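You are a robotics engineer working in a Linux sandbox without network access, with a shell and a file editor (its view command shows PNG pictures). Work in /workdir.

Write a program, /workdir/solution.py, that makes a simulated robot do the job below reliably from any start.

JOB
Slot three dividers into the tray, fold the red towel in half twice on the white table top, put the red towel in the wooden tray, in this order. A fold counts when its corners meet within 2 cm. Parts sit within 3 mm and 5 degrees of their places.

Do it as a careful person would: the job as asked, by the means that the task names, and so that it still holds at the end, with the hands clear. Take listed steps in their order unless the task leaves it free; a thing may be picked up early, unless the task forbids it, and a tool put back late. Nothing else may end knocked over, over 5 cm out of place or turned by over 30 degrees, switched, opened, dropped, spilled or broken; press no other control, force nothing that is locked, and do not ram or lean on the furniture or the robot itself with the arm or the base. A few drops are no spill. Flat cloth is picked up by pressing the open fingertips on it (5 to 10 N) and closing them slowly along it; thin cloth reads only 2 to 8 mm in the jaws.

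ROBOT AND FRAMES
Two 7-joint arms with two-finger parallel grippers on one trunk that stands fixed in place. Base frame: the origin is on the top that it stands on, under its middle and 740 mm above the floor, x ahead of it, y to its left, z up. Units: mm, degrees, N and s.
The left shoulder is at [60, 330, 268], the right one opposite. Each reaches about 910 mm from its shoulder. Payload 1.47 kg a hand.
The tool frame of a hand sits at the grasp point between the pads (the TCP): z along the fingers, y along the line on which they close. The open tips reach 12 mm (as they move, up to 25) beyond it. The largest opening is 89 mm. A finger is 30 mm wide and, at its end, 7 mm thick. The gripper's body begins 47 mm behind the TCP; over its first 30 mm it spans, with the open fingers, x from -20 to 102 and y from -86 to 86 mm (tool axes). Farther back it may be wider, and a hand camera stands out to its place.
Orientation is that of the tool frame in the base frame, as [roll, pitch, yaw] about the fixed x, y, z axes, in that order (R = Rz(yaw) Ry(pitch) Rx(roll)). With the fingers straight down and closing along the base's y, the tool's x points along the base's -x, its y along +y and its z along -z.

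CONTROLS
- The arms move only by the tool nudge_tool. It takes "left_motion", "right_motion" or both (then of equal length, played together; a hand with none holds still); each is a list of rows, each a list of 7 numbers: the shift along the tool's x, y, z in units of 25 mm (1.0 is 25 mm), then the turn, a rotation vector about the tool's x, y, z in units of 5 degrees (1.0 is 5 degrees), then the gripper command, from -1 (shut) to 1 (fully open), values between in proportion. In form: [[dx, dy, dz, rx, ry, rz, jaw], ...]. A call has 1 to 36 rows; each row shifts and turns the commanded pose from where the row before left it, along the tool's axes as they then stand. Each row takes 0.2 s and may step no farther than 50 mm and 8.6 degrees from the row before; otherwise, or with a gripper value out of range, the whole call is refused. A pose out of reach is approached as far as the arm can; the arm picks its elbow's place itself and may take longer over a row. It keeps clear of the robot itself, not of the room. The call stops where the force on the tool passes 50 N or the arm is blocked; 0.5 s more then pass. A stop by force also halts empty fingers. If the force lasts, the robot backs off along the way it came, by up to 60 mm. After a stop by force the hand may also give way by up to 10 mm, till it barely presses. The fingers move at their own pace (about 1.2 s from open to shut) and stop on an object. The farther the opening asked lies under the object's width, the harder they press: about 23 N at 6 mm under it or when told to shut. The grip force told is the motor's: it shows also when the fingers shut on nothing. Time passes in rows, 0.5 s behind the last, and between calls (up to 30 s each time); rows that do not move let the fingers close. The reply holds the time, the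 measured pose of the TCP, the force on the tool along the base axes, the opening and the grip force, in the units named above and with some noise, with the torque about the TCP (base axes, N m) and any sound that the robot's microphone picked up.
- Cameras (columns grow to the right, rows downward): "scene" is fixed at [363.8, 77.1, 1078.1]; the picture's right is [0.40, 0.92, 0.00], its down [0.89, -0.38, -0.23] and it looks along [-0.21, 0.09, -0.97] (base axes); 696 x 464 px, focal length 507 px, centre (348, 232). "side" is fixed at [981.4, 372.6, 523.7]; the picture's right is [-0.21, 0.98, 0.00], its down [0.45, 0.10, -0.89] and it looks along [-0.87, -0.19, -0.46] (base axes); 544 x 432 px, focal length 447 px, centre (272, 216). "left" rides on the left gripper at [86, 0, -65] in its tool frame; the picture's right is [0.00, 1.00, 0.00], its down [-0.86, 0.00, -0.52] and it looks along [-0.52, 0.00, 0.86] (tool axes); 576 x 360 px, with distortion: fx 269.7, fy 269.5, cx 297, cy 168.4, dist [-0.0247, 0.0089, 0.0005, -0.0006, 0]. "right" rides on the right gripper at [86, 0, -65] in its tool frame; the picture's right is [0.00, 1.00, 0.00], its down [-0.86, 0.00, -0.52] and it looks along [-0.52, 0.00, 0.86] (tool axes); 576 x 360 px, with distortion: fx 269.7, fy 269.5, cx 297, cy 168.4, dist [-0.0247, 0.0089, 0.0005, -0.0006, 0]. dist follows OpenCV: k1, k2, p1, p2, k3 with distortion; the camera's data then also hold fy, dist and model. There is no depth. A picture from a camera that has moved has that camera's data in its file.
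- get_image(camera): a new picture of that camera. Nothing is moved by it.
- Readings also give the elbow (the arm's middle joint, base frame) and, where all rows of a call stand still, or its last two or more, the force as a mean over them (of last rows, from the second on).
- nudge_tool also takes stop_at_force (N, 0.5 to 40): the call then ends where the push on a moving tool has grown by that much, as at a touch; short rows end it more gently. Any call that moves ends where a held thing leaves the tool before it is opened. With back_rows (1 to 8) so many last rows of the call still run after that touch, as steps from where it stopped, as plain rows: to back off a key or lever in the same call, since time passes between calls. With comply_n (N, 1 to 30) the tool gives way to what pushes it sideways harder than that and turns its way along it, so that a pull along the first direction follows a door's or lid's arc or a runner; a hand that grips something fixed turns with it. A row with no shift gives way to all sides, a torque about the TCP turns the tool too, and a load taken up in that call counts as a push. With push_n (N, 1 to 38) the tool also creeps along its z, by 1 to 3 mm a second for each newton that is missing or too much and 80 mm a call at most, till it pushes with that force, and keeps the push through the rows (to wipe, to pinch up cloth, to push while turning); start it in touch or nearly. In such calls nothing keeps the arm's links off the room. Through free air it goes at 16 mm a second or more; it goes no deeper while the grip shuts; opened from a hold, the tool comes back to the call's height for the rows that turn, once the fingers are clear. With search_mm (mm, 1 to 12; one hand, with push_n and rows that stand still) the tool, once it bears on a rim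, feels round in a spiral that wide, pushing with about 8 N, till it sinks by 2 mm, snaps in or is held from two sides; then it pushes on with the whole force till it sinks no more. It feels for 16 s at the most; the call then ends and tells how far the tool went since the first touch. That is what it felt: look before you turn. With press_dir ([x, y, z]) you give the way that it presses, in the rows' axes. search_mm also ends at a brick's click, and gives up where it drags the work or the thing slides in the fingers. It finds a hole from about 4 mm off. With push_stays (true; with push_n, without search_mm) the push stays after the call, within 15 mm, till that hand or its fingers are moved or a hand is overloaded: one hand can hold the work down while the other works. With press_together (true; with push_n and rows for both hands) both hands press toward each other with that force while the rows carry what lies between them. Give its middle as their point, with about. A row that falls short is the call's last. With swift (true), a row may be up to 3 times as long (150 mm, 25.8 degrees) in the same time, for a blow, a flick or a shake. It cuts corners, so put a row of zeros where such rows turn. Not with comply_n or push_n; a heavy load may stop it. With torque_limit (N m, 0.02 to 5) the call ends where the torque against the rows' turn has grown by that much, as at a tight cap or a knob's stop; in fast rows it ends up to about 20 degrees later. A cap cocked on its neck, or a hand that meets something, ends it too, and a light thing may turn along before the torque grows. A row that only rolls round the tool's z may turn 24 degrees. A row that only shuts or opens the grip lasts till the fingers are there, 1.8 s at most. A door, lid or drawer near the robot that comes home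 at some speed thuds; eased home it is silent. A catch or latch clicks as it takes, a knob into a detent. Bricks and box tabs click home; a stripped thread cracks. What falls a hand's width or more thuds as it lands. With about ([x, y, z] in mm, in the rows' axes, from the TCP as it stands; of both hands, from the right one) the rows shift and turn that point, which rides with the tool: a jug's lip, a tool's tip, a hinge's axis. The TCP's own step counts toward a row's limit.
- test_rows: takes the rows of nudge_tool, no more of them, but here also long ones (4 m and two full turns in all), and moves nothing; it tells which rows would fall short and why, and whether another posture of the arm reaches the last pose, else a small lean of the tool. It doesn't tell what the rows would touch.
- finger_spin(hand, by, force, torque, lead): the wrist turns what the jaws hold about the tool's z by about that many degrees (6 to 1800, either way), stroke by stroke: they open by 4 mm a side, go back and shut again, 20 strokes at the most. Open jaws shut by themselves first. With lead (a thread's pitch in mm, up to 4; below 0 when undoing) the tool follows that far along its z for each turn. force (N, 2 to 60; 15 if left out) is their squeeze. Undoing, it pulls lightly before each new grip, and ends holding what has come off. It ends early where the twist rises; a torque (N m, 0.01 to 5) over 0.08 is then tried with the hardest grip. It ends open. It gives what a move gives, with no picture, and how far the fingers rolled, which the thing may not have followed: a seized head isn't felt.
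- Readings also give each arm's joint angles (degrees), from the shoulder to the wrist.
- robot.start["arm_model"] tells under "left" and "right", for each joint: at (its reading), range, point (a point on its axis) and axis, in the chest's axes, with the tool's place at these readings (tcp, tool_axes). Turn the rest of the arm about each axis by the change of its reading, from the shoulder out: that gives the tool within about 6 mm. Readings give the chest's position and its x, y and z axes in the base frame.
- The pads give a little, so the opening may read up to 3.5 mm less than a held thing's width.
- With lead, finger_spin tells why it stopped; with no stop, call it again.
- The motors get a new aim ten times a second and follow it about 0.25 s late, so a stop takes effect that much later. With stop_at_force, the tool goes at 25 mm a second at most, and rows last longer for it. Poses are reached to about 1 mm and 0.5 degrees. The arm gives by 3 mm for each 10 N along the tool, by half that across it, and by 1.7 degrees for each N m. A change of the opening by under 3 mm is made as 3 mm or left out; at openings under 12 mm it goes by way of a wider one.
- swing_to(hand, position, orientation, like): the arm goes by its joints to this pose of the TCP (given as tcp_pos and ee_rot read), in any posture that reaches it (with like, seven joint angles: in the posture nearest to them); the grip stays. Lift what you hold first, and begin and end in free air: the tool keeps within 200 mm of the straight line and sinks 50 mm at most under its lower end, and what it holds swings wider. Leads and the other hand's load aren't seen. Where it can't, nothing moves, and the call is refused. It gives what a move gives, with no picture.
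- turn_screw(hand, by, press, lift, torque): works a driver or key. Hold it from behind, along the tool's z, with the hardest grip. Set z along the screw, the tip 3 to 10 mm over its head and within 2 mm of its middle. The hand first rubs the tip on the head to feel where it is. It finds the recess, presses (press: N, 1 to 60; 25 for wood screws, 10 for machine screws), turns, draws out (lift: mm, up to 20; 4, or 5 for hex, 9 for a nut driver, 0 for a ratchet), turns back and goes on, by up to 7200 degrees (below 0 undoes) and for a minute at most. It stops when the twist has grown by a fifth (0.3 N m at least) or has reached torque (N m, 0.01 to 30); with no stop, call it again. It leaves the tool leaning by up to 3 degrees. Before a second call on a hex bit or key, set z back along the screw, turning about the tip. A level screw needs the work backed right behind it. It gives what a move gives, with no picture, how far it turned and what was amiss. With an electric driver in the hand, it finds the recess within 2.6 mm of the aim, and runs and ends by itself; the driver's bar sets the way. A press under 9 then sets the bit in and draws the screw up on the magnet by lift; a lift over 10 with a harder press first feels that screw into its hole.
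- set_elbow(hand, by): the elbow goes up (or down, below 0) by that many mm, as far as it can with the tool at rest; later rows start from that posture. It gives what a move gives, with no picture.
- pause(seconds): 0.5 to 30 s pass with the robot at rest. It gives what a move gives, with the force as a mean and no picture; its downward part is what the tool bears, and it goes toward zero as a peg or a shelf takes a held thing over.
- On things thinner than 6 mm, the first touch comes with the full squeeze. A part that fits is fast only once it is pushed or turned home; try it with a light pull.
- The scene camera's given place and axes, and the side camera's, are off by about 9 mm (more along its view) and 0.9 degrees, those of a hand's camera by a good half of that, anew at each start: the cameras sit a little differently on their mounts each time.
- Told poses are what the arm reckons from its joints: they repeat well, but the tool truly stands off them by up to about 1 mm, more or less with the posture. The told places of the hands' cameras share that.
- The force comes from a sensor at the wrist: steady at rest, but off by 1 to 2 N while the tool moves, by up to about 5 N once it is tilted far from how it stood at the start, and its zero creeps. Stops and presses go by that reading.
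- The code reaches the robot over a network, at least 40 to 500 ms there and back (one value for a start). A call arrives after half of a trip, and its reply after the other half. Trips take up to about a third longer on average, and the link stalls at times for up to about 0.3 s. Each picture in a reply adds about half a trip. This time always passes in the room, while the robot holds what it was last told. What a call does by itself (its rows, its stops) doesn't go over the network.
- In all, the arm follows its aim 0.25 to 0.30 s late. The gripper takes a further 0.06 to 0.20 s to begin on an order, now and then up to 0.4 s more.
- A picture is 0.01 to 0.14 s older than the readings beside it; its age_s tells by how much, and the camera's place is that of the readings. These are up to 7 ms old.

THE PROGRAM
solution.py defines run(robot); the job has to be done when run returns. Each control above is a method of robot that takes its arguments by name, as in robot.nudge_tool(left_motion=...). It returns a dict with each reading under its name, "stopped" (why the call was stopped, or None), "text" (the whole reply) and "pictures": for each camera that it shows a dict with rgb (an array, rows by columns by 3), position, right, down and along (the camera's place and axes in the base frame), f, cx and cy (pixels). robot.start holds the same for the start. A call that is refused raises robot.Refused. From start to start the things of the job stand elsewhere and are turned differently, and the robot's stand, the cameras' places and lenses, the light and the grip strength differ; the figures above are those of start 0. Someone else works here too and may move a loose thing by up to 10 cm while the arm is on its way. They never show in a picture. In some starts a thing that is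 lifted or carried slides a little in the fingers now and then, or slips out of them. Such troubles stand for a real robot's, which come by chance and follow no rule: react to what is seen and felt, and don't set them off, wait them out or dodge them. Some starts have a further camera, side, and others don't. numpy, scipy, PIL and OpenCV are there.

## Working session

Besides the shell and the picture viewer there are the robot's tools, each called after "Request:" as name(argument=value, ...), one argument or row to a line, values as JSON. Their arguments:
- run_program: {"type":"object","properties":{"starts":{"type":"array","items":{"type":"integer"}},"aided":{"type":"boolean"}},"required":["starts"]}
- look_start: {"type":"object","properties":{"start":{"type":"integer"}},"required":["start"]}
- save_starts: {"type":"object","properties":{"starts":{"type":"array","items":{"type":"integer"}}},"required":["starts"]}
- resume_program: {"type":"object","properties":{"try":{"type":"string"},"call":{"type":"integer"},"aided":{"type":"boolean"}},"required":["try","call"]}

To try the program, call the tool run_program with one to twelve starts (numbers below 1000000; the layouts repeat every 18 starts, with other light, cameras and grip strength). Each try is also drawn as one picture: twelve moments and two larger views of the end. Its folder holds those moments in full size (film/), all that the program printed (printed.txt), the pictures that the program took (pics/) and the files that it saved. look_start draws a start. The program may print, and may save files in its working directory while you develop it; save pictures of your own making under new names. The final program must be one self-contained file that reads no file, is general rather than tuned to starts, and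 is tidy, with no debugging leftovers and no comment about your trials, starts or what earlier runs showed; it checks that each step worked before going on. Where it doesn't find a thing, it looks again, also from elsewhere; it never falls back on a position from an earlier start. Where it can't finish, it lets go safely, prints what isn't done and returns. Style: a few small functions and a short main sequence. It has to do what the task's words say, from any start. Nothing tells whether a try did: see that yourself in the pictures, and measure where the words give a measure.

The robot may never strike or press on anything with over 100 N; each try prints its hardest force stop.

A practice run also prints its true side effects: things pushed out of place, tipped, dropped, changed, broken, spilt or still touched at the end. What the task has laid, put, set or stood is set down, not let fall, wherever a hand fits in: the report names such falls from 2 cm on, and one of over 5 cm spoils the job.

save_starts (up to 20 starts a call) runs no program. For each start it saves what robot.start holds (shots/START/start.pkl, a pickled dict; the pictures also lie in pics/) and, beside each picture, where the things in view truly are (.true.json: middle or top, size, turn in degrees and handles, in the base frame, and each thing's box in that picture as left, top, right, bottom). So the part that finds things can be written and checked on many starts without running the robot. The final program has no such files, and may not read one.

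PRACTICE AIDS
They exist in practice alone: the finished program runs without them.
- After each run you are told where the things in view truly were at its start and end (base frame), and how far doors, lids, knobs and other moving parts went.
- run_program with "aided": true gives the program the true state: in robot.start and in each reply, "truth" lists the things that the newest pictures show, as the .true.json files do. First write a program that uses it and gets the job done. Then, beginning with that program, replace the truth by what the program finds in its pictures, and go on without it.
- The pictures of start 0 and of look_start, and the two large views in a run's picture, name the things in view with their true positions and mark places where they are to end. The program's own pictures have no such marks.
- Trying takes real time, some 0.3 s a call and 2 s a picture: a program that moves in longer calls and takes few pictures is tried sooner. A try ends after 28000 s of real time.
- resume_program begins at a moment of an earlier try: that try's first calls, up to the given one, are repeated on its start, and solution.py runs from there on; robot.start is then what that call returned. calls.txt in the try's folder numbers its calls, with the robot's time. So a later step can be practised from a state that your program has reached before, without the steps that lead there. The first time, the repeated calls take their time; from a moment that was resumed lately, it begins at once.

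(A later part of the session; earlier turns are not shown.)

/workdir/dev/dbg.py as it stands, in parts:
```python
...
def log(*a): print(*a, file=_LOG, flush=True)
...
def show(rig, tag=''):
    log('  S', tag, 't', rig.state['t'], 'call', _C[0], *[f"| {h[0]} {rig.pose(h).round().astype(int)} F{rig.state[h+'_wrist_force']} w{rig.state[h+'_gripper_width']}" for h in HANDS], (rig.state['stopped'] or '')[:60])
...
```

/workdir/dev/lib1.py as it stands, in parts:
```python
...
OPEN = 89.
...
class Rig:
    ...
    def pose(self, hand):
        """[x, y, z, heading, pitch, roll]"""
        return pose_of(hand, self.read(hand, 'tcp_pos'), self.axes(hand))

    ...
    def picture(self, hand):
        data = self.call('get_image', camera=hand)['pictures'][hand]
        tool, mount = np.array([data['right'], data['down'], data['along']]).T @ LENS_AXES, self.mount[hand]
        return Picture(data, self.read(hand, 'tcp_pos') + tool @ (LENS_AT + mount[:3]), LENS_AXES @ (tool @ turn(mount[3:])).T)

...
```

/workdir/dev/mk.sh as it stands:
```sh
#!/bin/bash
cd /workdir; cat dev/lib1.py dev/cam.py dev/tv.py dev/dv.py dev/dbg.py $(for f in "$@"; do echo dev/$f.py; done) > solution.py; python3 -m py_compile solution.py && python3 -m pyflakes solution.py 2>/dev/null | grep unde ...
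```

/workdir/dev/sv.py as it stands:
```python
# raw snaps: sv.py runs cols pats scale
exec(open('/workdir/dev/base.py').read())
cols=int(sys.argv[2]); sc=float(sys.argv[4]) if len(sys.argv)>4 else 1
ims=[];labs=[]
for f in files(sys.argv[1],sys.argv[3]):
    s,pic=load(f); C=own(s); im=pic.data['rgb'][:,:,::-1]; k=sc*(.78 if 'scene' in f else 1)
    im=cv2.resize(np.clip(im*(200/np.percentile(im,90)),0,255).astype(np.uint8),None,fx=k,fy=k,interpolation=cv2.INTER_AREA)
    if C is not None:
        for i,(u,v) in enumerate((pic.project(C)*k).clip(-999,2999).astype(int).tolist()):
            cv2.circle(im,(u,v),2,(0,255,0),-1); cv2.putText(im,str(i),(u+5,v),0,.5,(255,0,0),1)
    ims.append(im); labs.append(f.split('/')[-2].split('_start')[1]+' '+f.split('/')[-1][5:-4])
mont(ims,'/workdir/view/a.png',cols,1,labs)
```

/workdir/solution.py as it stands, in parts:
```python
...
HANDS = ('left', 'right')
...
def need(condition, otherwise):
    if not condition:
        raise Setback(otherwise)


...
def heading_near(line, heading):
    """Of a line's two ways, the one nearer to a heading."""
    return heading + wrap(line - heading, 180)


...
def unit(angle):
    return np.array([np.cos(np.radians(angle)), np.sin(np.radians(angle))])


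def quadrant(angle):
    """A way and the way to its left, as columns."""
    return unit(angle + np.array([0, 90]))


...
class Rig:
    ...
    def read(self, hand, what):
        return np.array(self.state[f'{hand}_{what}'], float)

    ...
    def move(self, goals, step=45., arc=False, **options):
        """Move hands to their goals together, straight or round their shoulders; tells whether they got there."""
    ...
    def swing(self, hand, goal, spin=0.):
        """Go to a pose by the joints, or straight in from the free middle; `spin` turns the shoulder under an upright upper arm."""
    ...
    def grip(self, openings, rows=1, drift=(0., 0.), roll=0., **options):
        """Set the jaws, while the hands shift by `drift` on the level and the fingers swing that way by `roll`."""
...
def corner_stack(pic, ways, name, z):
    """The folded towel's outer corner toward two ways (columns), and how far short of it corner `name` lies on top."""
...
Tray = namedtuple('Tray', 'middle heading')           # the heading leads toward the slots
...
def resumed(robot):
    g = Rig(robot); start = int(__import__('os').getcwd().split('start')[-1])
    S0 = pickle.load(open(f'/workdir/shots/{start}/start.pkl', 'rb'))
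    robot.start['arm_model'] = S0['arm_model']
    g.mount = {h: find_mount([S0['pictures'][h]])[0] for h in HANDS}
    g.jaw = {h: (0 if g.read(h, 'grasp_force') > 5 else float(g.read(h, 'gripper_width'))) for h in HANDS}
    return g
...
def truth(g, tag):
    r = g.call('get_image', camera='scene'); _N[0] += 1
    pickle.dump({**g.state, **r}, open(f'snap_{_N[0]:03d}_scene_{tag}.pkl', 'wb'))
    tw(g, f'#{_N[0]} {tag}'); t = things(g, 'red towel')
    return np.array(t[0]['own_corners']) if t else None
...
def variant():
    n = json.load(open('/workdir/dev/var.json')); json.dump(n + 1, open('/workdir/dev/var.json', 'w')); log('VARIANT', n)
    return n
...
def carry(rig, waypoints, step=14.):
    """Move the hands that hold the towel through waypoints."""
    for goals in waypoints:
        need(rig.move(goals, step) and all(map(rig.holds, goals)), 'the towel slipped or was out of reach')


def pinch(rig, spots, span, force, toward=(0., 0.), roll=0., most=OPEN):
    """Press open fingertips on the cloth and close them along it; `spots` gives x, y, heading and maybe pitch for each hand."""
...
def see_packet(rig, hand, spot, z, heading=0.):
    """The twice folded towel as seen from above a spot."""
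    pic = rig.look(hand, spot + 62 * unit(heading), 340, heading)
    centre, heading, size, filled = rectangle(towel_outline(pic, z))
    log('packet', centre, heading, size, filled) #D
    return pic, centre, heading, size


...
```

```bash
cd /workdir; tail -n 32 runs/083_start8/solution.py | head -n 11; cat > dev/x18.py <<'E'
def stow2(rig, tray, centre, name, end, off, inset=27, span=60):
    side = int(np.sign(tray.middle[1]))
    hand, place, ahead = HANDS[::side][0], tray.middle - 52 * unit(tray.heading), heading_near(tray.heading, 0)
    _, centre, heading, size = see_packet(rig, hand, centre, 6)
    spot = centre + quadrant(heading) @ [end * (size[0] / 2 - inset), off * side]
    way = -end * unit(heading)
    need(pinch(rig, {hand: [*spot, heading - 90 * side * end]}, span, 7, way, 3), 'the folded towel was not caught')
    truth(rig, 'pinched')
    def at(x, z):
        return {hand: [*(place + quadrant(ahead) @ [x, -off * side * end]), z, ahead + 90 * side]}
    front = (tray.middle - place) @ unit(ahead) + 230
    carry(rig, [{hand: [*(spot + x * way), z, heading - 90 * side * end]} for x, z in ((40, 130), (130, 260))])
    truth(rig, 'hanging')
    carry(rig, [{hand: [place[0] + front, 300 * side, 300, 90 * side]}, at(front, 300), at(front, 232)], 20)
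    truth(rig, 'ready')
    carry(rig, [at(70, 175), at(-8, 105), at(-62, 50)], 12)
    truth(rig, 'laid')
    rig.grip({hand: 36}, 3)
    rig.move(at(-62, 130), 14)
    pic, centre, heading, size = see_packet(rig, hand, place, 12, 90 * side)

@guarded
def run(robot):
    rig = resumed(robot); v = variant(); side = 1; hand = 'left'
    tray = Tray(np.array([222., 550.]), 180.)
    rig.jaw['right'] = rig.read('right', 'gripper_width')
    pic, centre, heading, size = see_packet(rig, hand, np.array([320, 150]), 6)
    ways = quadrant(heading)
    corner, short = corner_stack(pic, ways, 3, 9)
    rig.jaw[hand] = 0
    rig.swing(hand, [*(corner - ways @ [55, 64]), 100, heading])
    rig.grip({hand: 0})
    for across, z, step in ((-64, 34.5, 16), (40, 34.5, 8), (40, 80, 20)):
        rig.move({hand: [*(corner + ways @ [-55, across]), z, heading]}, step)
    stow2(rig, tray, centre, 3, *[(-1, 0), (1, 0), (-1, 22), (1, 22)][v])
E
echo 0 > dev/var.json; dev/mk.sh div tow x18
```

```text
    rig.grip({hand: 36}, 4)
    rig.move(at(85, 120, 25), 10)
    square_up(rig, hand, place + [107, -50 * side], np.diag([1., -side]), name, 6)
@guarded
def run(robot):
    rig = resumed(robot); rig.truth = robot.start.get('truth', [])
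    h = 'left'
    rig.jaw[h] = 0
    rig.swing(h, [365, 140, 100, 0]); rig.grip({h: 0})
    def corner():
        return np.array(things(rig, 'red towel')[0]['own_corners'])
```

Request:
resume_program(
  try="076_start8",
  call=207,
  aided=true,
)

```text
start 8: the program ran to its end; ended at 440 s after 34 calls; force stops 0; side effects: none; picture: runs/085_start8/film.png
truly, at the start (base frame, mm): tray divider middle [262.0, -159.0, 30.0], turned 145.0 degrees; tray divider middle [284.0, -126.0, 30.0], turned 145.0 degrees; tray divider middle [307.0, -93.0, 30.0], turned 145.0 degrees; red towel middle [210.0, 162.0, 20.0], its own corners [[270.0, 258.0, 1.0], [165.0, 260.0, 3.0], [83.0, 53.0, 1.0], [297.0, 104.0, 1.0]], 28% lying open; white table top top [100.0, 200.0, 0.0], turned 90.0 degrees; wooden tray top [274.0, 550.0, 6.0], turned 90.0 degrees; wooden tray middle [222.0, 550.0, 20.0], turned 90.0 degrees; slotted block middle [284.0, -126.0, 11.0], turned 145.0 degrees
truly, at the end (base frame, mm): tray divider middle [262.0, -159.0, 30.0], turned 145.0 degrees; tray divider middle [284.0, -126.0, 30.0], turned 145.0 degrees; tray divider middle [307.0, -93.0, 30.0], turned 145.0 degrees; red towel middle [326.0, 540.0, 24.0], its own corners [[369.0, 623.0, 7.0], [464.0, 517.0, -3.0], [462.0, 500.0, -9.0], [363.0, 613.0, 25.0]], 27% lying open; white table top top [100.0, 200.0, 0.0], turned 90.0 degrees; wooden tray top [274.0, 550.0, 6.0], turned 90.0 degrees; wooden tray middle [222.0, 550.0, 20.0], turned 90.0 degrees
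```

Request:
resume_program(
  try="076_start8",
  call=207,
  aided=true,
)

```text
start 8: the program ran to its end; ended at 442 s after 34 calls; force stops 0; side effects: none; picture: runs/086_start8/film.png
truly, at the start (base frame, mm): tray divider middle [262.0, -159.0, 30.0], turned 145.0 degrees; tray divider middle [284.0, -126.0, 30.0], turned 145.0 degrees; tray divider middle [307.0, -93.0, 30.0], turned 145.0 degrees; red towel middle [210.0, 162.0, 20.0], its own corners [[270.0, 258.0, 1.0], [165.0, 260.0, 3.0], [83.0, 53.0, 1.0], [297.0, 104.0, 1.0]], 28% lying open; white table top top [100.0, 200.0, 0.0], turned 90.0 degrees; wooden tray top [274.0, 550.0, 6.0], turned 90.0 degrees; wooden tray middle [222.0, 550.0, 20.0], turned 90.0 degrees; slotted block middle [284.0, -126.0, 11.0], turned 145.0 degrees
truly, at the end (base frame, mm): tray divider middle [262.0, -159.0, 30.0], turned 145.0 degrees; tray divider middle [284.0, -126.0, 30.0], turned 145.0 degrees; tray divider middle [307.0, -93.0, 30.0], turned 145.0 degrees; red towel middle [274.0, 555.0, 16.0], its own corners [[185.0, 470.0, 7.0], [163.0, 480.0, 7.0], [342.0, 590.0, 7.0], [168.0, 488.0, 22.0]], 23% lying open; white table top top [100.0, 200.0, 0.0], turned 90.0 degrees; wooden tray top [274.0, 550.0, 6.0], turned 90.0 degrees; wooden tray middle [222.0, 550.0, 20.0], turned 90.0 degrees
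```

```bash
cd /workdir; for d in runs/08[56]*; do cut -c1-160 $d/log.txt | sed 's/F\[[^]]*\]//g; s/  */ /g; s/\([0-9]\.[0-9][0-9]\)[0-9]*/\1/g; s/, /,/g'; done
```

```text
VARIANT 0
 T #1 seepacket t 384.1 call 3 ([[419,203,18],[425,195,1],[422,207,1],[418,159,21]],0.26,22.0,'spread',52)
packet [318.1 125.1] -1.47 [205.5 161.9] 0.97
 T #2 seepacket t 398.1 call 11 ([[420,221,12],[427,212,1],[423,223,1],[419,197,24]],0.26,25.0,'spread',34)
packet [323. 137.3] 2.73 [205.7 156.1] 0.98
 S closed t 409.4 call 16 | l [276 134 28 93 0 1] w5.9 | r [ 320 -480 400 0 10 0] w29.7 
 S pinched t 410.7 call 17 | l [275 135 45 93 0 0] w5.9 | r [ 320 -480 400 0 10 0] w29.7 
 T #3 pinched t 410.7 call 18 ([[431,222,13],[437,214,1],[433,224,1],[429,197,24]],0.24,46.0,'spread',35)
 T #4 hanging t 416.6 call 21 ([[399,187,67],[395,161,1],[386,160,1],[397,171,75]],0.1,252.0,'spread',75)
 T #5 ready t 424.2 call 25 ([[473,595,40],[494,481,-67],[488,473,-71],[471,579,49]],0.1,225.0,'spread',165)
 T #6 laid t 431.8 call 29 ([[369,623,7],[463,519,-2],[462,501,-8],[363,613,25]],0.26,58.0,'spread',154)
 T #7 seepacket t 439.3 call 34 ([[369,623,7],[464,517,-3],[462,500,-9],[363,613,25]],0.27,58.0,'spread',155)
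packet [321.8 552. ] -23.76 [280.6 142.4] 0.83
VARIANT 1
 T #1 seepacket t 384.1 call 3 ([[419,203,18],[425,195,1],[422,207,1],[418,159,21]],0.26,22.0,'spread',52)
packet [318.1 125. ] -1.47 [205.5 161.9] 0.97
 T #2 seepacket t 398.3 call 11 ([[420,221,12],[426,213,1],[423,223,1],[419,197,24]],0.26,24.0,'spread',34)
packet [323.1 137.8] 2.78 [205.8 156.1] 0.98
 S closed t 410.1 call 16 | l [374 139 29 -87 0 1] w16.5 | r [ 320 -480 400 0 10 0] w29.7 
 S pinched t 411.4 call 17 | l [371 141 44 -87 0 0] w16.5 | r [ 320 -480 400 0 10 0] w29.7 
 T #3 pinched t 411.4 call 18 ([[393,215,23],[382,205,12],[384,217,7],[394,203,40]],0.22,47.0,'spread',37)
 T #4 hanging t 416.6 call 21 ([[291,211,238],[280,201,227],[346,74,77],[292,199,255]],0.12,261.0,'spread',224)
 T #5 ready t 427.1 call 25 ([[442,472,205],[438,485,195],[394,566,32],[437,483,223]],0.1,235.0,'spread',212)
 T #6 laid t 434.7 call 29 ([[198,473,29],[193,487,17],[342,590,7],[197,484,46]],0.2,53.0,'spread',186)
 T #7 seepacket t 441.5 call 34 ([[185,470,7],[163,480,7],[342,590,7],[168,488,22]],0.23,39.0,'spread',210)
packet [273.5 550.3] 3.42 [203.7 155.7] 0.93
```

```bash
cd /workdir; python3 dev/sv.py '08[56]*' 4 '002,003,004,007' .8
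```

```text
(no output)
```

View /workdir/view/a.png

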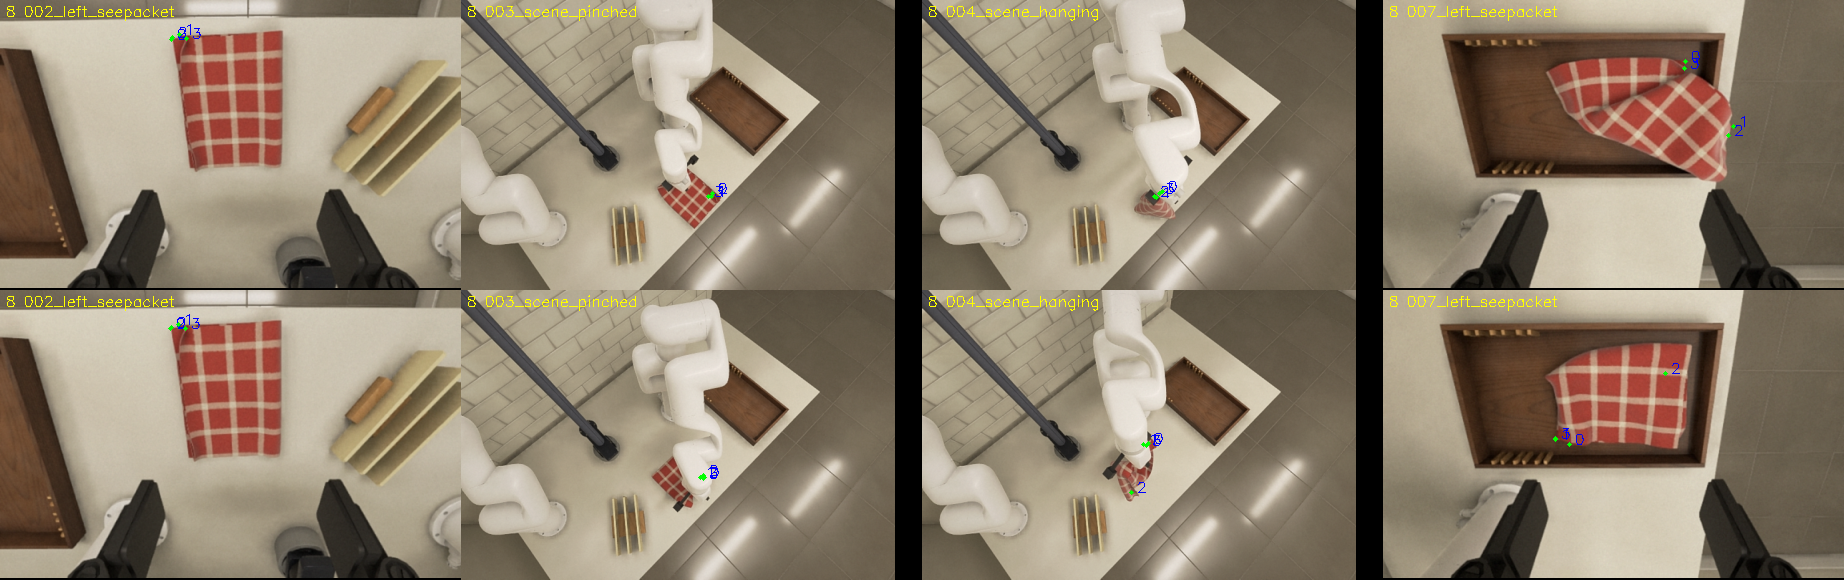

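```bash
cd /workdir; sed -n '/^def stow/,$p' dev/tow3.py; for d in runs/0[4-8]*_start8; do if grep -q "hanging\|stow\|laid" $d/log.txt; then echo == $d; grep -E "S closed|hanging|laid|S pinched" $d/log.txt | tail -n 4 | sed 's/F\[[^]]*\]//g; s/  */ /g; s/, /,/g' | cut -c1-130; fi; done | tail -n 50
```

```text
def stow_towel(rig, side, place, name):
    """Take the folded towel by its crease, sweep it over the tray's rim so that it trails flat, and lay it at `place`."""
    hand = HANDS[::side][0]
    centre, heading, size, _ = rectangle(towel_outline(rig.look(hand, [390, 90 * side], 300), 5))
    log('packet', centre, heading, size) #D
    spot = centre - (size[1] / 2 - 28) * unit(heading + 90 * side)
    need(pinch(rig, {hand: [*spot, heading]}, 72, 5), 'the folded towel was not caught')

    def at(across, z, roll):
        return {hand: [place[0], place[1] + across * side, z, 0, 0, -roll * side]}

    carry(rig, [{hand: [spot[0], spot[1] + 70 * side, 150, 0]}, {hand: [320, 250 * side, 230, 0]}, {hand: [290, 480 * side, 230, 0]}], 12)
    truth(rig, 'hanging') #D
    carry(rig, [at(-95, 215, 30), at(-110, 170, 30), at(-20, 115, 30), at(45, 85, 30), at(72, 52, 25)], 9)
    truth(rig, 'laid') #D
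    rig.grip({hand: 36}, 4)
    rig.move(at(85, 120, 25), 10)
    square_up(rig, hand, place + [107, -50 * side], np.diag([1., -side]), name, 6)
 T #7 laid t 414.0 call 25 ([[286,427,5],[378,622,36],[347,356,11],[318,353,1]],0.24,73.0,'spread',277)
== runs/069_start8
 S pinched t 340.0 call 8 | l [ 215 16 45 -180 0 0] w3.9 | r [398 13 45 0 0 0] w9.2 
 T #6 laid t 352.4 call 19 ([[414,150,18],[429,189,1],[427,200,1],[412,149,12]],0.26,41.0,'spread',54)
 T #7 laid t 352.4 call 20 ([[414,150,18],[429,189,1],[427,200,1],[412,149,12]],0.26,41.0,'spread',54)
== runs/070_start8
 S pinched t 340.0 call 11 | l [ 218 16 44 -180 0 0] w6.4 | r [397 9 44 0 0 0] w5.9 
 T #7 laid t 354.1 call 24 ([[408,141,15],[410,185,1],[408,194,1],[407,140,12]],0.26,32.0,'spread',55)
 T #8 laid t 354.1 call 25 ([[408,141,15],[410,185,1],[408,194,1],[407,140,12]],0.26,32.0,'spread',55)
 S pinched t 397.5 call 48 | l [301 66 46 178 0 0] w10.9 | r [ 320 -480 400 0 10 0] w0.0 
== runs/071_start8
 S pinched t 338.1 call 11 | l [218 18 44 180 0 0] w5.9 | r [396 11 44 0 0 0] w9.2 
 T #7 laid t 352.3 call 24 ([[403,144,15],[407,187,1],[404,197,1],[402,143,10]],0.26,33.0,'spread',54)
 T #8 laid t 352.3 call 25 ([[403,144,15],[407,187,1],[404,197,1],[402,143,10]],0.26,33.0,'spread',54)
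 S pinched t 396.2 call 51 | l [299 80 44 179 0 0] w7.3 | r [ 321 -479 400 0 10 0] w16.0 
== runs/072_start8
 S pinched t 336.5 call 11 | l [ 217 36 44 -180 0 0] w5.9 | r [378 32 44 0 -10 0] w10.1 
 T #7 laid t 351.2 call 24 ([[391,126,12],[404,169,1],[403,178,1],[339,49,21]],0.26,38.0,'spread',145)
 S closed t 390.8 call 47 | l [286 96 30 170 0 -11] w8.4 | r [ 320 -479 400 0 10 0] w0.0 
 S pinched t 392.0 call 48 | l [284 99 44 170 0 0] w4.8 | r [ 320 -479 400 0 10 0] w0.0 
== runs/074_start8
 S pinched t 335.0 call 11 | l [ 214 56 46 -180 0 0] w11.5 | r [388 53 43 0 0 0] w5.3 
 T #5 laid t 346.3 call 21 ([[420,143,20],[425,200,1],[422,210,1],[419,144,20]],0.26,43.0,'spread',69)
 S closed t 379.0 call 40 | l [ 328 118 29 -180 0 2] w11.5 | r [ 320 -479 400 0 10 0] w69.7 
 S pinched t 380.2 call 41 | l [ 326 120 45 -180 0 0] w11.2 | r [ 320 -479 400 0 10 0] w69.7 
== runs/075_start8
 S closed t 328.5 call 9 | l [326 251 27 0 0 1] w6.4 | r [ 320 -480 400 0 10 0] w59.6 
 S pinched t 329.8 call 10 | l [325 250 45 -1 0 0] w6.4 | r [ 320 -480 400 0 10 0] w59.6 
 T #7 laid t 341.2 call 22 ([[415,-8,2],[352,81,25],[354,86,8],[416,-3,1]],0.24,44.0,'spread',112)
== runs/076_start8
 S closed t 333.4 call 10 | l [213 36 27 180 0 1] w11.5 | r [375 37 29 0 -10 0] w12.9 
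 S pinched t 353.5 call 19 | l [212 42 44 180 0 0] w5.3 | r [372 39 44 0 -10 0] w3.6 
 T #5 laid t 366.7 call 29 ([[407,139,18],[425,196,1],[422,208,1],[410,138,16]],0.26,38.0,'spread',72)
== runs/078_start8
 S closed t 431.0 call 27 | l [320 103 29 178 0 2] w6.7 | r [ 320 -480 400 0 10 0] w29.7 
 S pinched t 432.3 call 28 | l [320 106 45 178 0 0] w6.4 | r [ 320 -480 400 0 10 0] w29.7 
== runs/079_start8
 S closed t 333.5 call 10 | l [ 213 18 27 -180 0 2] w2.8 | r [374 19 28 1 -9 -1] w2.8 
 S pinched t 334.8 call 11 | l [211 21 44 180 0 0] w2.8 | r [373 18 43 0 -11 0] w2.8 
 T #5 laid t 348.6 call 21 ([[403,177,23],[410,202,1],[409,211,1],[401,183,15]],0.26,32.0,'spread',40)
== runs/085_start8
 S closed t 409.4 call 16 | l [276 134 28 93 0 1] w5.9 | r [ 320 -480 400 0 10 0] w29.7 
 S pinched t 410.7 call 17 | l [275 135 45 93 0 0] w5.9 | r [ 320 -480 400 0 10 0] w29.7 
 T #4 hanging t 416.6 call 21 ([[399,187,67],[395,161,1],[386,160,1],[397,171,75]],0.1,252.0,'spread',75)
 T #6 laid t 431.8 call 29 ([[369,623,7],[463,519,-2],[462,501,-8],[363,613,25]],0.26,58.0,'spread',154)
== runs/086_start8
 S closed t 410.1 call 16 | l [374 139 29 -87 0 1] w16.5 | r [ 320 -480 400 0 10 0] w29.7 
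 S pinched t 411.4 call 17 | l [371 141 44 -87 0 0] w16.5 | r [ 320 -480 400 0 10 0] w29.7 
 T #4 hanging t 416.6 call 21 ([[291,211,238],[280,201,227],[346,74,77],[292,199,255]],0.12,261.0,'spread',224)
 T #6 laid t 434.7 call 29 ([[198,473,29],[193,487,17],[342,590,7],[197,484,46]],0.2,53.0,'spread',186)
```

```bash
cd /workdir; cat > dev/x18.py <<'E'
@guarded
def run(robot):
    rig = resumed(robot); v = variant(); side = 1; hand = 'left'; cam = 'right'
    rig.jaw['right'] = rig.read('right', 'gripper_width')
    pic, centre, heading, size = see_packet(rig, hand, np.array([320, 150]), 6)
    # span, outer finger's place, roll at start, roll at end, force, drift share
    span, out, r0, r1, force, share = VARS[v]
    log('VAR', VARS[v])
    u = unit(heading); spot = centre - (size[0] / 2 + out - span / 2) * u
    rig.grip({cam: OPEN})
    rig.swing(cam, [spot[0] + 20, spot[1] - 165, 45, 90, 30])
    def at(z, roll): return [*spot, z, heading + 90, 0, -roll]
    rig.jaw[hand] = span
    rig.swing(hand, at(120, r0)); rig.move({hand: at(48, r0)}, 25); rig.move({hand: at(8, r0)}, 4, stop_at_force=4)
    rig.grip({hand: span}, 4, push_n=force)
    def note(tag):
        log(tag, rig.pose(hand).round(1), 'w', rig.read(hand, 'gripper_width'), 'F', rig.read(hand, 'wrist_force'), 'lever', round(1000 * rig.read(hand, 'wrist_torque')[1] / max(1, rig.read(hand, 'wrist_force')[2]))); rig.picture(cam, tag)
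    note('down')
    for w in (2 * span / 3, span / 3, 0):
        rig.grip({hand: w}, 5, u * (span / 2 - 2) / 3 * share, (r0 - r1) / 3, push_n=force); note('w%d' % w)
    p = rig.pose(hand)
    rig.move({hand: [*p[:2], 48, p[3]]}, 8)
    rig.move({hand: [*(p[:2] + 15 * u), 90, p[3]]}, 10); note('up')
VARS = [(60, 3, 3, -1, 7, 1), (60, -12, 0, 0, 10, 0), (64, 8, 2, 4, 10, 1)]
E
echo 0 > dev/var.json; dev/mk.sh div tow x18
```

```text
(no output)
```

Request:
resume_program(
  try="076_start8",
  call=207,
  aided=true,
)

```text
start 8: the program ran to its end; ended at 407 s after 20 calls; force stops 1, the hardest at 50 N; side effects: lt divider2 is still touched; lt towel is still touched; picture: runs/087_start8/film.png
truly, at the start (base frame, mm): tray divider middle [262.0, -159.0, 30.0], turned 145.0 degrees; tray divider middle [284.0, -126.0, 30.0], turned 145.0 degrees; tray divider middle [307.0, -93.0, 30.0], turned 145.0 degrees; red towel middle [210.0, 162.0, 20.0], its own corners [[270.0, 258.0, 1.0], [165.0, 260.0, 3.0], [83.0, 53.0, 1.0], [297.0, 104.0, 1.0]], 28% lying open; white table top top [100.0, 200.0, 0.0], turned 90.0 degrees; wooden tray top [274.0, 550.0, 6.0], turned 90.0 degrees; wooden tray middle [222.0, 550.0, 20.0], turned 90.0 degrees; slotted block middle [284.0, -126.0, 11.0], turned 145.0 degrees
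truly, at the end (base frame, mm): tray divider middle [261.0, -160.0, 30.0], turned 146.0 degrees; tray divider middle [284.0, -127.0, 30.0], turned 146.0 degrees; tray divider middle [305.0, -95.0, 30.0], turned 146.0 degrees; red towel middle [335.0, 126.0, 18.0], its own corners [[425.0, 205.0, 17.0], [436.0, 197.0, 1.0], [434.0, 208.0, 1.0], [424.0, 162.0, 22.0]], 24% lying open; white table top top [100.0, 200.0, 0.0], turned 90.0 degrees; wooden tray top [274.0, 550.0, 6.0], turned 90.0 degrees; slotted block middle [284.0, -127.0, 11.0], turned 146.0 degrees; wooden tray middle [222.0, 550.0, 20.0], turned 90.0 degrees
```

Request:
resume_program(
  try="076_start8",
  call=207,
  aided=true,
)

```text
start 8: the program ran to its end; ended at 410 s after 20 calls; force stops 0; side effects: lt divider2 is still touched; lt towel is still touched; picture: runs/088_start8/film.png
truly, at the start (base frame, mm): tray divider middle [262.0, -159.0, 30.0], turned 145.0 degrees; tray divider middle [284.0, -126.0, 30.0], turned 145.0 degrees; tray divider middle [307.0, -93.0, 30.0], turned 145.0 degrees; red towel middle [210.0, 162.0, 20.0], its own corners [[270.0, 258.0, 1.0], [165.0, 260.0, 3.0], [83.0, 53.0, 1.0], [297.0, 104.0, 1.0]], 28% lying open; white table top top [100.0, 200.0, 0.0], turned 90.0 degrees; wooden tray top [274.0, 550.0, 6.0], turned 90.0 degrees; wooden tray middle [222.0, 550.0, 20.0], turned 90.0 degrees; slotted block middle [284.0, -126.0, 11.0], turned 145.0 degrees
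truly, at the end (base frame, mm): tray divider middle [262.0, -167.0, 30.0], turned 153.0 degrees; tray divider middle [281.0, -132.0, 30.0], turned 153.0 degrees; tray divider middle [297.0, -98.0, 30.0], turned 153.0 degrees; red towel middle [313.0, 125.0, 33.0], its own corners [[392.0, 206.0, 13.0], [398.0, 196.0, 1.0], [395.0, 208.0, 1.0], [392.0, 159.0, 21.0]], 19% lying open; white table top top [100.0, 200.0, 0.0], turned 90.0 degrees; wooden tray top [274.0, 550.0, 6.0], turned 90.0 degrees; slotted block middle [281.0, -132.0, 11.0], turned 153.0 degrees; wooden tray middle [222.0, 550.0, 20.0], turned 90.0 degrees
```

Request:
resume_program(
  try="076_start8",
  call=207,
  aided=true,
)

```text
start 8: the program ran to its end; ended at 407 s after 20 calls; force stops 0; side effects: lt divider2 is still touched; lt towel is still touched; picture: runs/089_start8/film.png
truly, at the start (base frame, mm): tray divider middle [262.0, -159.0, 30.0], turned 145.0 degrees; tray divider middle [284.0, -126.0, 30.0], turned 145.0 degrees; tray divider middle [307.0, -93.0, 30.0], turned 145.0 degrees; red towel middle [210.0, 162.0, 20.0], its own corners [[270.0, 258.0, 1.0], [165.0, 260.0, 3.0], [83.0, 53.0, 1.0], [297.0, 104.0, 1.0]], 28% lying open; white table top top [100.0, 200.0, 0.0], turned 90.0 degrees; wooden tray top [274.0, 550.0, 6.0], turned 90.0 degrees; wooden tray middle [222.0, 550.0, 20.0], turned 90.0 degrees; slotted block middle [284.0, -126.0, 11.0], turned 145.0 degrees
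truly, at the end (base frame, mm): tray divider middle [254.0, -171.0, 30.0], turned 139.0 degrees; tray divider middle [281.0, -141.0, 30.0], turned 139.0 degrees; tray divider middle [303.0, -107.0, 47.0], turned 140.0 degrees; red towel middle [336.0, 123.0, 32.0], its own corners [[420.0, 201.0, 16.0], [426.0, 193.0, 1.0], [423.0, 204.0, 1.0], [419.0, 158.0, 22.0]], 19% lying open; white table top top [100.0, 200.0, 0.0], turned 90.0 degrees; wooden tray top [274.0, 550.0, 6.0], turned 90.0 degrees; slotted block middle [280.0, -142.0, 11.0], turned 139.0 degrees; wooden tray middle [222.0, 550.0, 20.0], turned 90.0 degrees
```

```bash
cd /workdir; cat > dev/sl.sh <<'E'
#!/bin/bash
for d in /workdir/runs/$1; do echo == $(basename $d); grep -vE "${2:-zzzz}" $d/log.txt | sed 's/array//g; s/F\[[^]]*\]//g; s/  */ /g; s/\([0-9]\.[0-9][0-9]\)[0-9]*/\1/g; s/, /,/g; s/ t [0-9.]* call [0-9]*//; s/| [lr] \[ *320 -*480 400[^w]*w[0-9.]*//' | cut -c1-${3:-140}; done
E
chmod +x dev/sl.sh; dev/sl.sh '08[789]*' ' T '; python3 dev/sv.py '08[789]*' 5 'down,w4,w2,w0,up' .66
```

```text
== 087_start8
VARIANT 0
packet [318.1 125.1] -1.47 [205.5 161.9] 0.97
VAR (60,3,3,-1,7,1)
STOP 390.5 stopped (right hand): the force on the tool passed its limit at 50 N (the readings are from after the stop); the commanded pose i
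down [243.2 126. 23.5 88.7 -0.1 -2.6] w 61.3 F [-0.8 0.4 6.2] lever 52
w40 [252.6 125.4 27.2 88.4 -0.1 -1.5] w 40.3 F [-1.6 0. 6.4] lever 25
w20 [262.2 125.5 28.5 88.4 -0.3 -0.4] w 20.4 F [-1.6 -0.2 7.9] lever 13
w0 [271.2 125.4 28.5 88.4 -0. 1. ] w 6.4 F [-1.1 0.2 5.4] lever 17
up [286.5 124.5 90.4 88.5 -0.2 0.1] w 5.9 F [ 0.7 0.5 -0.4] lever 100
== 088_start8
VARIANT 1
packet [318.1 125. ] -1.47 [205.5 161.9] 0.97
VAR (60,-12,0,0,10,0)
down [258.2 125.9 24. 88.6 0.2 -0.1] w 61.3 F [-0.9 1.2 9.1] lever 23
w40 [259.3 124.5 27.4 88.8 -0. -0.4] w 40.3 F [-0.5 -0.9 9.5] lever 15
w20 [258.6 125.1 28.7 88.4 -0.3 -0.2] w 21.3 F [-0.9 0.2 10. ] lever 15
w0 [259.3 124.7 29.9 88.5 -0.1 -0.1] w 15.1 F [ 1. -0.1 9.5] lever 23
up [275.3 124.3 90.1 88.5 -0.1 0.1] w 10.4 F [ 0.5 0.5 -0.3] lever 50
== 089_start8
VARIANT 2
packet [318.1 125. ] -1.47 [205.5 161.9] 0.97
VAR (64,8,2,4,10,1)
down [240.4 126. 21.8 88.3 -0.1 -2.2] w 65.5 F [-0.9 -0.4 8.8] lever 15
w42 [250.7 125. 25.3 88.5 -0.3 -3. ] w 44.0 F [-0.9 0.7 12.2] lever 1
w21 [259.5 125.3 27.9 88.2 -0.1 -3.3] w 22.4 F [-1.8 -0.1 9.1] lever 19
w0 [269.4 125.4 27.8 88. 0.1 -4.1] w 8.4 F [-2.1 0.1 8.7] lever 7
up [285. 124.6 90.6 87.9 -0.2 0.5] w 8.4 F [ 1.1 0.3 -0.5] lever 120
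```

View /workdir/view/a.png

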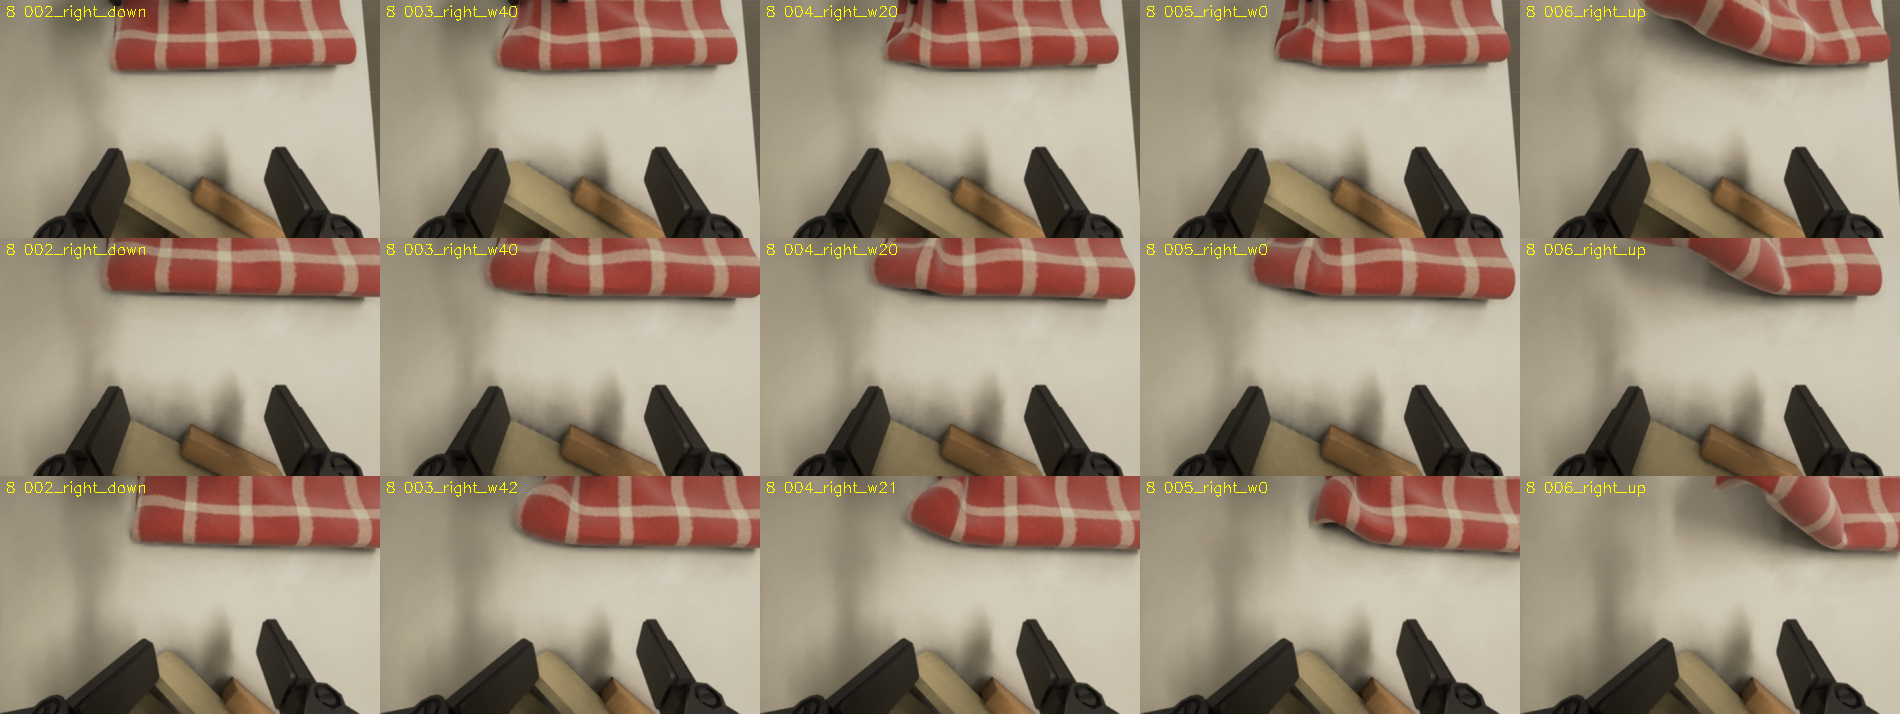

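```bash
cd /workdir; cat > dev/x18.py <<'E'
@guarded
def run(robot):
    rig = resumed(robot); v = variant(); side = 1; hand = 'left'
    tray = Tray(np.array([222., 550.]), 180.); place = np.array([274., 550.]); ahead = 0
    rig.jaw['right'] = rig.read('right', 'gripper_width')
    pic, centre, heading, size = see_packet(rig, hand, np.array([320, 150]), 6)
    span, out, r0, r1, force, off, last = VARS[v]
    log('VAR', VARS[v])
    u = unit(heading); spot = centre - (size[0] / 2 + out - span / 2) * u + off * side * unit(heading + 90)
    def at(z, roll): return [*spot, z, heading + 90, 0, -roll]
    rig.jaw[hand] = span
    rig.swing(hand, at(120, r0)); rig.move({hand: at(48, r0)}, 25); rig.move({hand: at(8, r0)}, 4, stop_at_force=4)
    rig.grip({hand: span}, 4, push_n=force)
    rig.grip({hand: 0}, 13, u * (span / 2 - 4), r0 - r1, push_n=force); show(rig, 'closed')
    p = rig.pose(hand)
    rig.move({hand: [*p[:2], 48, p[3]]}, 8); show(rig, 'pinched')
    def at(x, z):
        return {hand: [*(place + quadrant(ahead) @ [x, off * side]), z, ahead + 90 * side]}
    front = (tray.middle - place) @ unit(ahead) + 230
    carry(rig, [{hand: [*(spot + x * u), z, heading + 90 * side]} for x, z in ((50, 130), (140, 250))])
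    truth(rig, 'hanging')
    carry(rig, [{hand: [place[0] + front, 300 * side, 280, 90 * side]}, at(front, 280), at(front, 220)], 20)
    carry(rig, [at(last + 130, 165), at(last + 55, 100), at(last, 48)], 12)
    truth(rig, 'laid')
    rig.grip({hand: 50}, 6, -u * 20)
    rig.move(at(last - 20, 130), 14)
    pic, centre, heading, size = see_packet(rig, hand, place, 12, 90 * side)
VARS = [(56, -10, 0, 0, 10, 0, -40), (64, 8, 2, 4, 10, 0, -55), (56, -10, 0, 0, 10, 20, -40)]
E
echo 0 > dev/var.json; dev/mk.sh div tow x18
```

```text
(no output)
```

Request:
resume_program(
  try="076_start8",
  call=207,
  aided=true,
)

```text
start 8: the program ran to its end; ended at 423 s after 24 calls; force stops 0; side effects: none; picture: runs/090_start8/film.png
truly, at the start (base frame, mm): tray divider middle [262.0, -159.0, 30.0], turned 145.0 degrees; tray divider middle [284.0, -126.0, 30.0], turned 145.0 degrees; tray divider middle [307.0, -93.0, 30.0], turned 145.0 degrees; red towel middle [210.0, 162.0, 20.0], its own corners [[270.0, 258.0, 1.0], [165.0, 260.0, 3.0], [83.0, 53.0, 1.0], [297.0, 104.0, 1.0]], 28% lying open; white table top top [100.0, 200.0, 0.0], turned 90.0 degrees; wooden tray top [274.0, 550.0, 6.0], turned 90.0 degrees; wooden tray middle [222.0, 550.0, 20.0], turned 90.0 degrees; slotted block middle [284.0, -126.0, 11.0], turned 145.0 degrees
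truly, at the end (base frame, mm): tray divider middle [262.0, -159.0, 30.0], turned 145.0 degrees; tray divider middle [284.0, -126.0, 30.0], turned 145.0 degrees; tray divider middle [307.0, -93.0, 30.0], turned 145.0 degrees; red towel middle [284.0, 552.0, 15.0], its own corners [[378.0, 632.0, 19.0], [379.0, 630.0, 9.0], [379.0, 634.0, 7.0], [375.0, 593.0, 30.0]], 22% lying open; white table top top [100.0, 200.0, 0.0], turned 90.0 degrees; wooden tray top [274.0, 550.0, 6.0], turned 90.0 degrees; wooden tray middle [222.0, 550.0, 20.0], turned 90.0 degrees
```

Request:
resume_program(
  try="076_start8",
  call=207,
  aided=true,
)

```text
start 8: the program ran to its end; ended at 424 s after 24 calls; force stops 0; side effects: none; picture: runs/091_start8/film.png
truly, at the start (base frame, mm): tray divider middle [262.0, -159.0, 30.0], turned 145.0 degrees; tray divider middle [284.0, -126.0, 30.0], turned 145.0 degrees; tray divider middle [307.0, -93.0, 30.0], turned 145.0 degrees; red towel middle [210.0, 162.0, 20.0], its own corners [[270.0, 258.0, 1.0], [165.0, 260.0, 3.0], [83.0, 53.0, 1.0], [297.0, 104.0, 1.0]], 28% lying open; white table top top [100.0, 200.0, 0.0], turned 90.0 degrees; wooden tray top [274.0, 550.0, 6.0], turned 90.0 degrees; wooden tray middle [222.0, 550.0, 20.0], turned 90.0 degrees; slotted block middle [284.0, -126.0, 11.0], turned 145.0 degrees
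truly, at the end (base frame, mm): tray divider middle [262.0, -159.0, 30.0], turned 145.0 degrees; tray divider middle [284.0, -126.0, 30.0], turned 145.0 degrees; tray divider middle [307.0, -93.0, 30.0], turned 145.0 degrees; red towel middle [281.0, 551.0, 12.0], its own corners [[381.0, 633.0, 18.0], [383.0, 629.0, 7.0], [385.0, 626.0, 7.0], [378.0, 593.0, 30.0]], 24% lying open; white table top top [100.0, 200.0, 0.0], turned 90.0 degrees; wooden tray top [274.0, 550.0, 6.0], turned 90.0 degrees; wooden tray middle [222.0, 550.0, 20.0], turned 90.0 degrees
```

Request:
resume_program(
  try="076_start8",
  call=207,
  aided=true,
)

```text
start 8: the program ran to its end; ended at 425 s after 24 calls; force stops 0; side effects: none; picture: runs/092_start8/film.png
truly, at the start (base frame, mm): tray divider middle [262.0, -159.0, 30.0], turned 145.0 degrees; tray divider middle [284.0, -126.0, 30.0], turned 145.0 degrees; tray divider middle [307.0, -93.0, 30.0], turned 145.0 degrees; red towel middle [210.0, 162.0, 20.0], its own corners [[270.0, 258.0, 1.0], [165.0, 260.0, 3.0], [83.0, 53.0, 1.0], [297.0, 104.0, 1.0]], 28% lying open; white table top top [100.0, 200.0, 0.0], turned 90.0 degrees; wooden tray top [274.0, 550.0, 6.0], turned 90.0 degrees; wooden tray middle [222.0, 550.0, 20.0], turned 90.0 degrees; slotted block middle [284.0, -126.0, 11.0], turned 145.0 degrees
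truly, at the end (base frame, mm): tray divider middle [262.0, -159.0, 30.0], turned 145.0 degrees; tray divider middle [284.0, -126.0, 30.0], turned 145.0 degrees; tray divider middle [307.0, -93.0, 30.0], turned 145.0 degrees; red towel middle [283.0, 555.0, 14.0], its own corners [[370.0, 641.0, 20.0], [377.0, 637.0, 9.0], [378.0, 642.0, 7.0], [369.0, 605.0, 30.0]], 22% lying open; white table top top [100.0, 200.0, 0.0], turned 90.0 degrees; wooden tray top [274.0, 550.0, 6.0], turned 90.0 degrees; wooden tray middle [222.0, 550.0, 20.0], turned 90.0 degrees
```

```bash
cd /workdir; dev/sl.sh '09[012]*' '#1 |318.'; python3 dev/sv.py '09[012]*' 3 '004' 1
```

```text
== 090_start8
VARIANT 0
VAR (56,-10,0,0,10,0,-40)
 S closed | l [278 124 28 88 0 0] w9.2  
 S pinched | l [277 126 44 88 0 0] w8.7  
 T #2 hanging ([[428,201,86],[402,199,80],[400,203,73],[431,160,89]],0.07,246.0,'spread',55)
 T #3 laid ([[377,632,19],[379,630,9],[379,634,7],[375,592,29]],0.21,48.0,'spread',47)
 T #4 seepacket ([[378,632,19],[379,630,9],[379,634,7],[375,593,30]],0.22,44.0,'spread',47)
== 091_start8
VARIANT 1
VAR (64,8,2,4,10,0,-55)
 S closed | l [268 125 28 88 0 -4] w8.7  
 S pinched | l [268 126 44 88 0 0] w8.4  
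 T #2 hanging ([[408,198,66],[380,194,59],[379,190,52],[415,156,73]],0.07,246.0,'spread',53)
 T #3 laid ([[381,633,18],[383,629,7],[385,626,7],[378,593,30]],0.22,48.0,'spread',43)
 T #4 seepacket ([[381,633,18],[383,629,7],[385,626,7],[378,593,30]],0.24,37.0,'spread',43)
packet [283. 549.8] -0.33 [199.7 167.8] 0.96
== 092_start8
VARIANT 2
VAR (56,-10,0,0,10,20,-40)
 S closed | l [278 144 30 89 0 0] w13.7  
 S pinched | l [277 146 44 89 1 0] w8.7  
 T #2 hanging ([[427,210,91],[399,209,82],[396,214,76],[429,170,96]],0.08,250.0,'spread',58)
 T #3 laid ([[371,641,19],[377,637,9],[379,642,7],[370,604,30]],0.21,48.0,'spread',45)
 T #4 seepacket ([[370,641,20],[377,637,9],[378,642,7],[369,605,30]],0.22,45.0,'spread',44)
packet [288.6 553.9] 3.11 [184.2 165.6] 0.95
```

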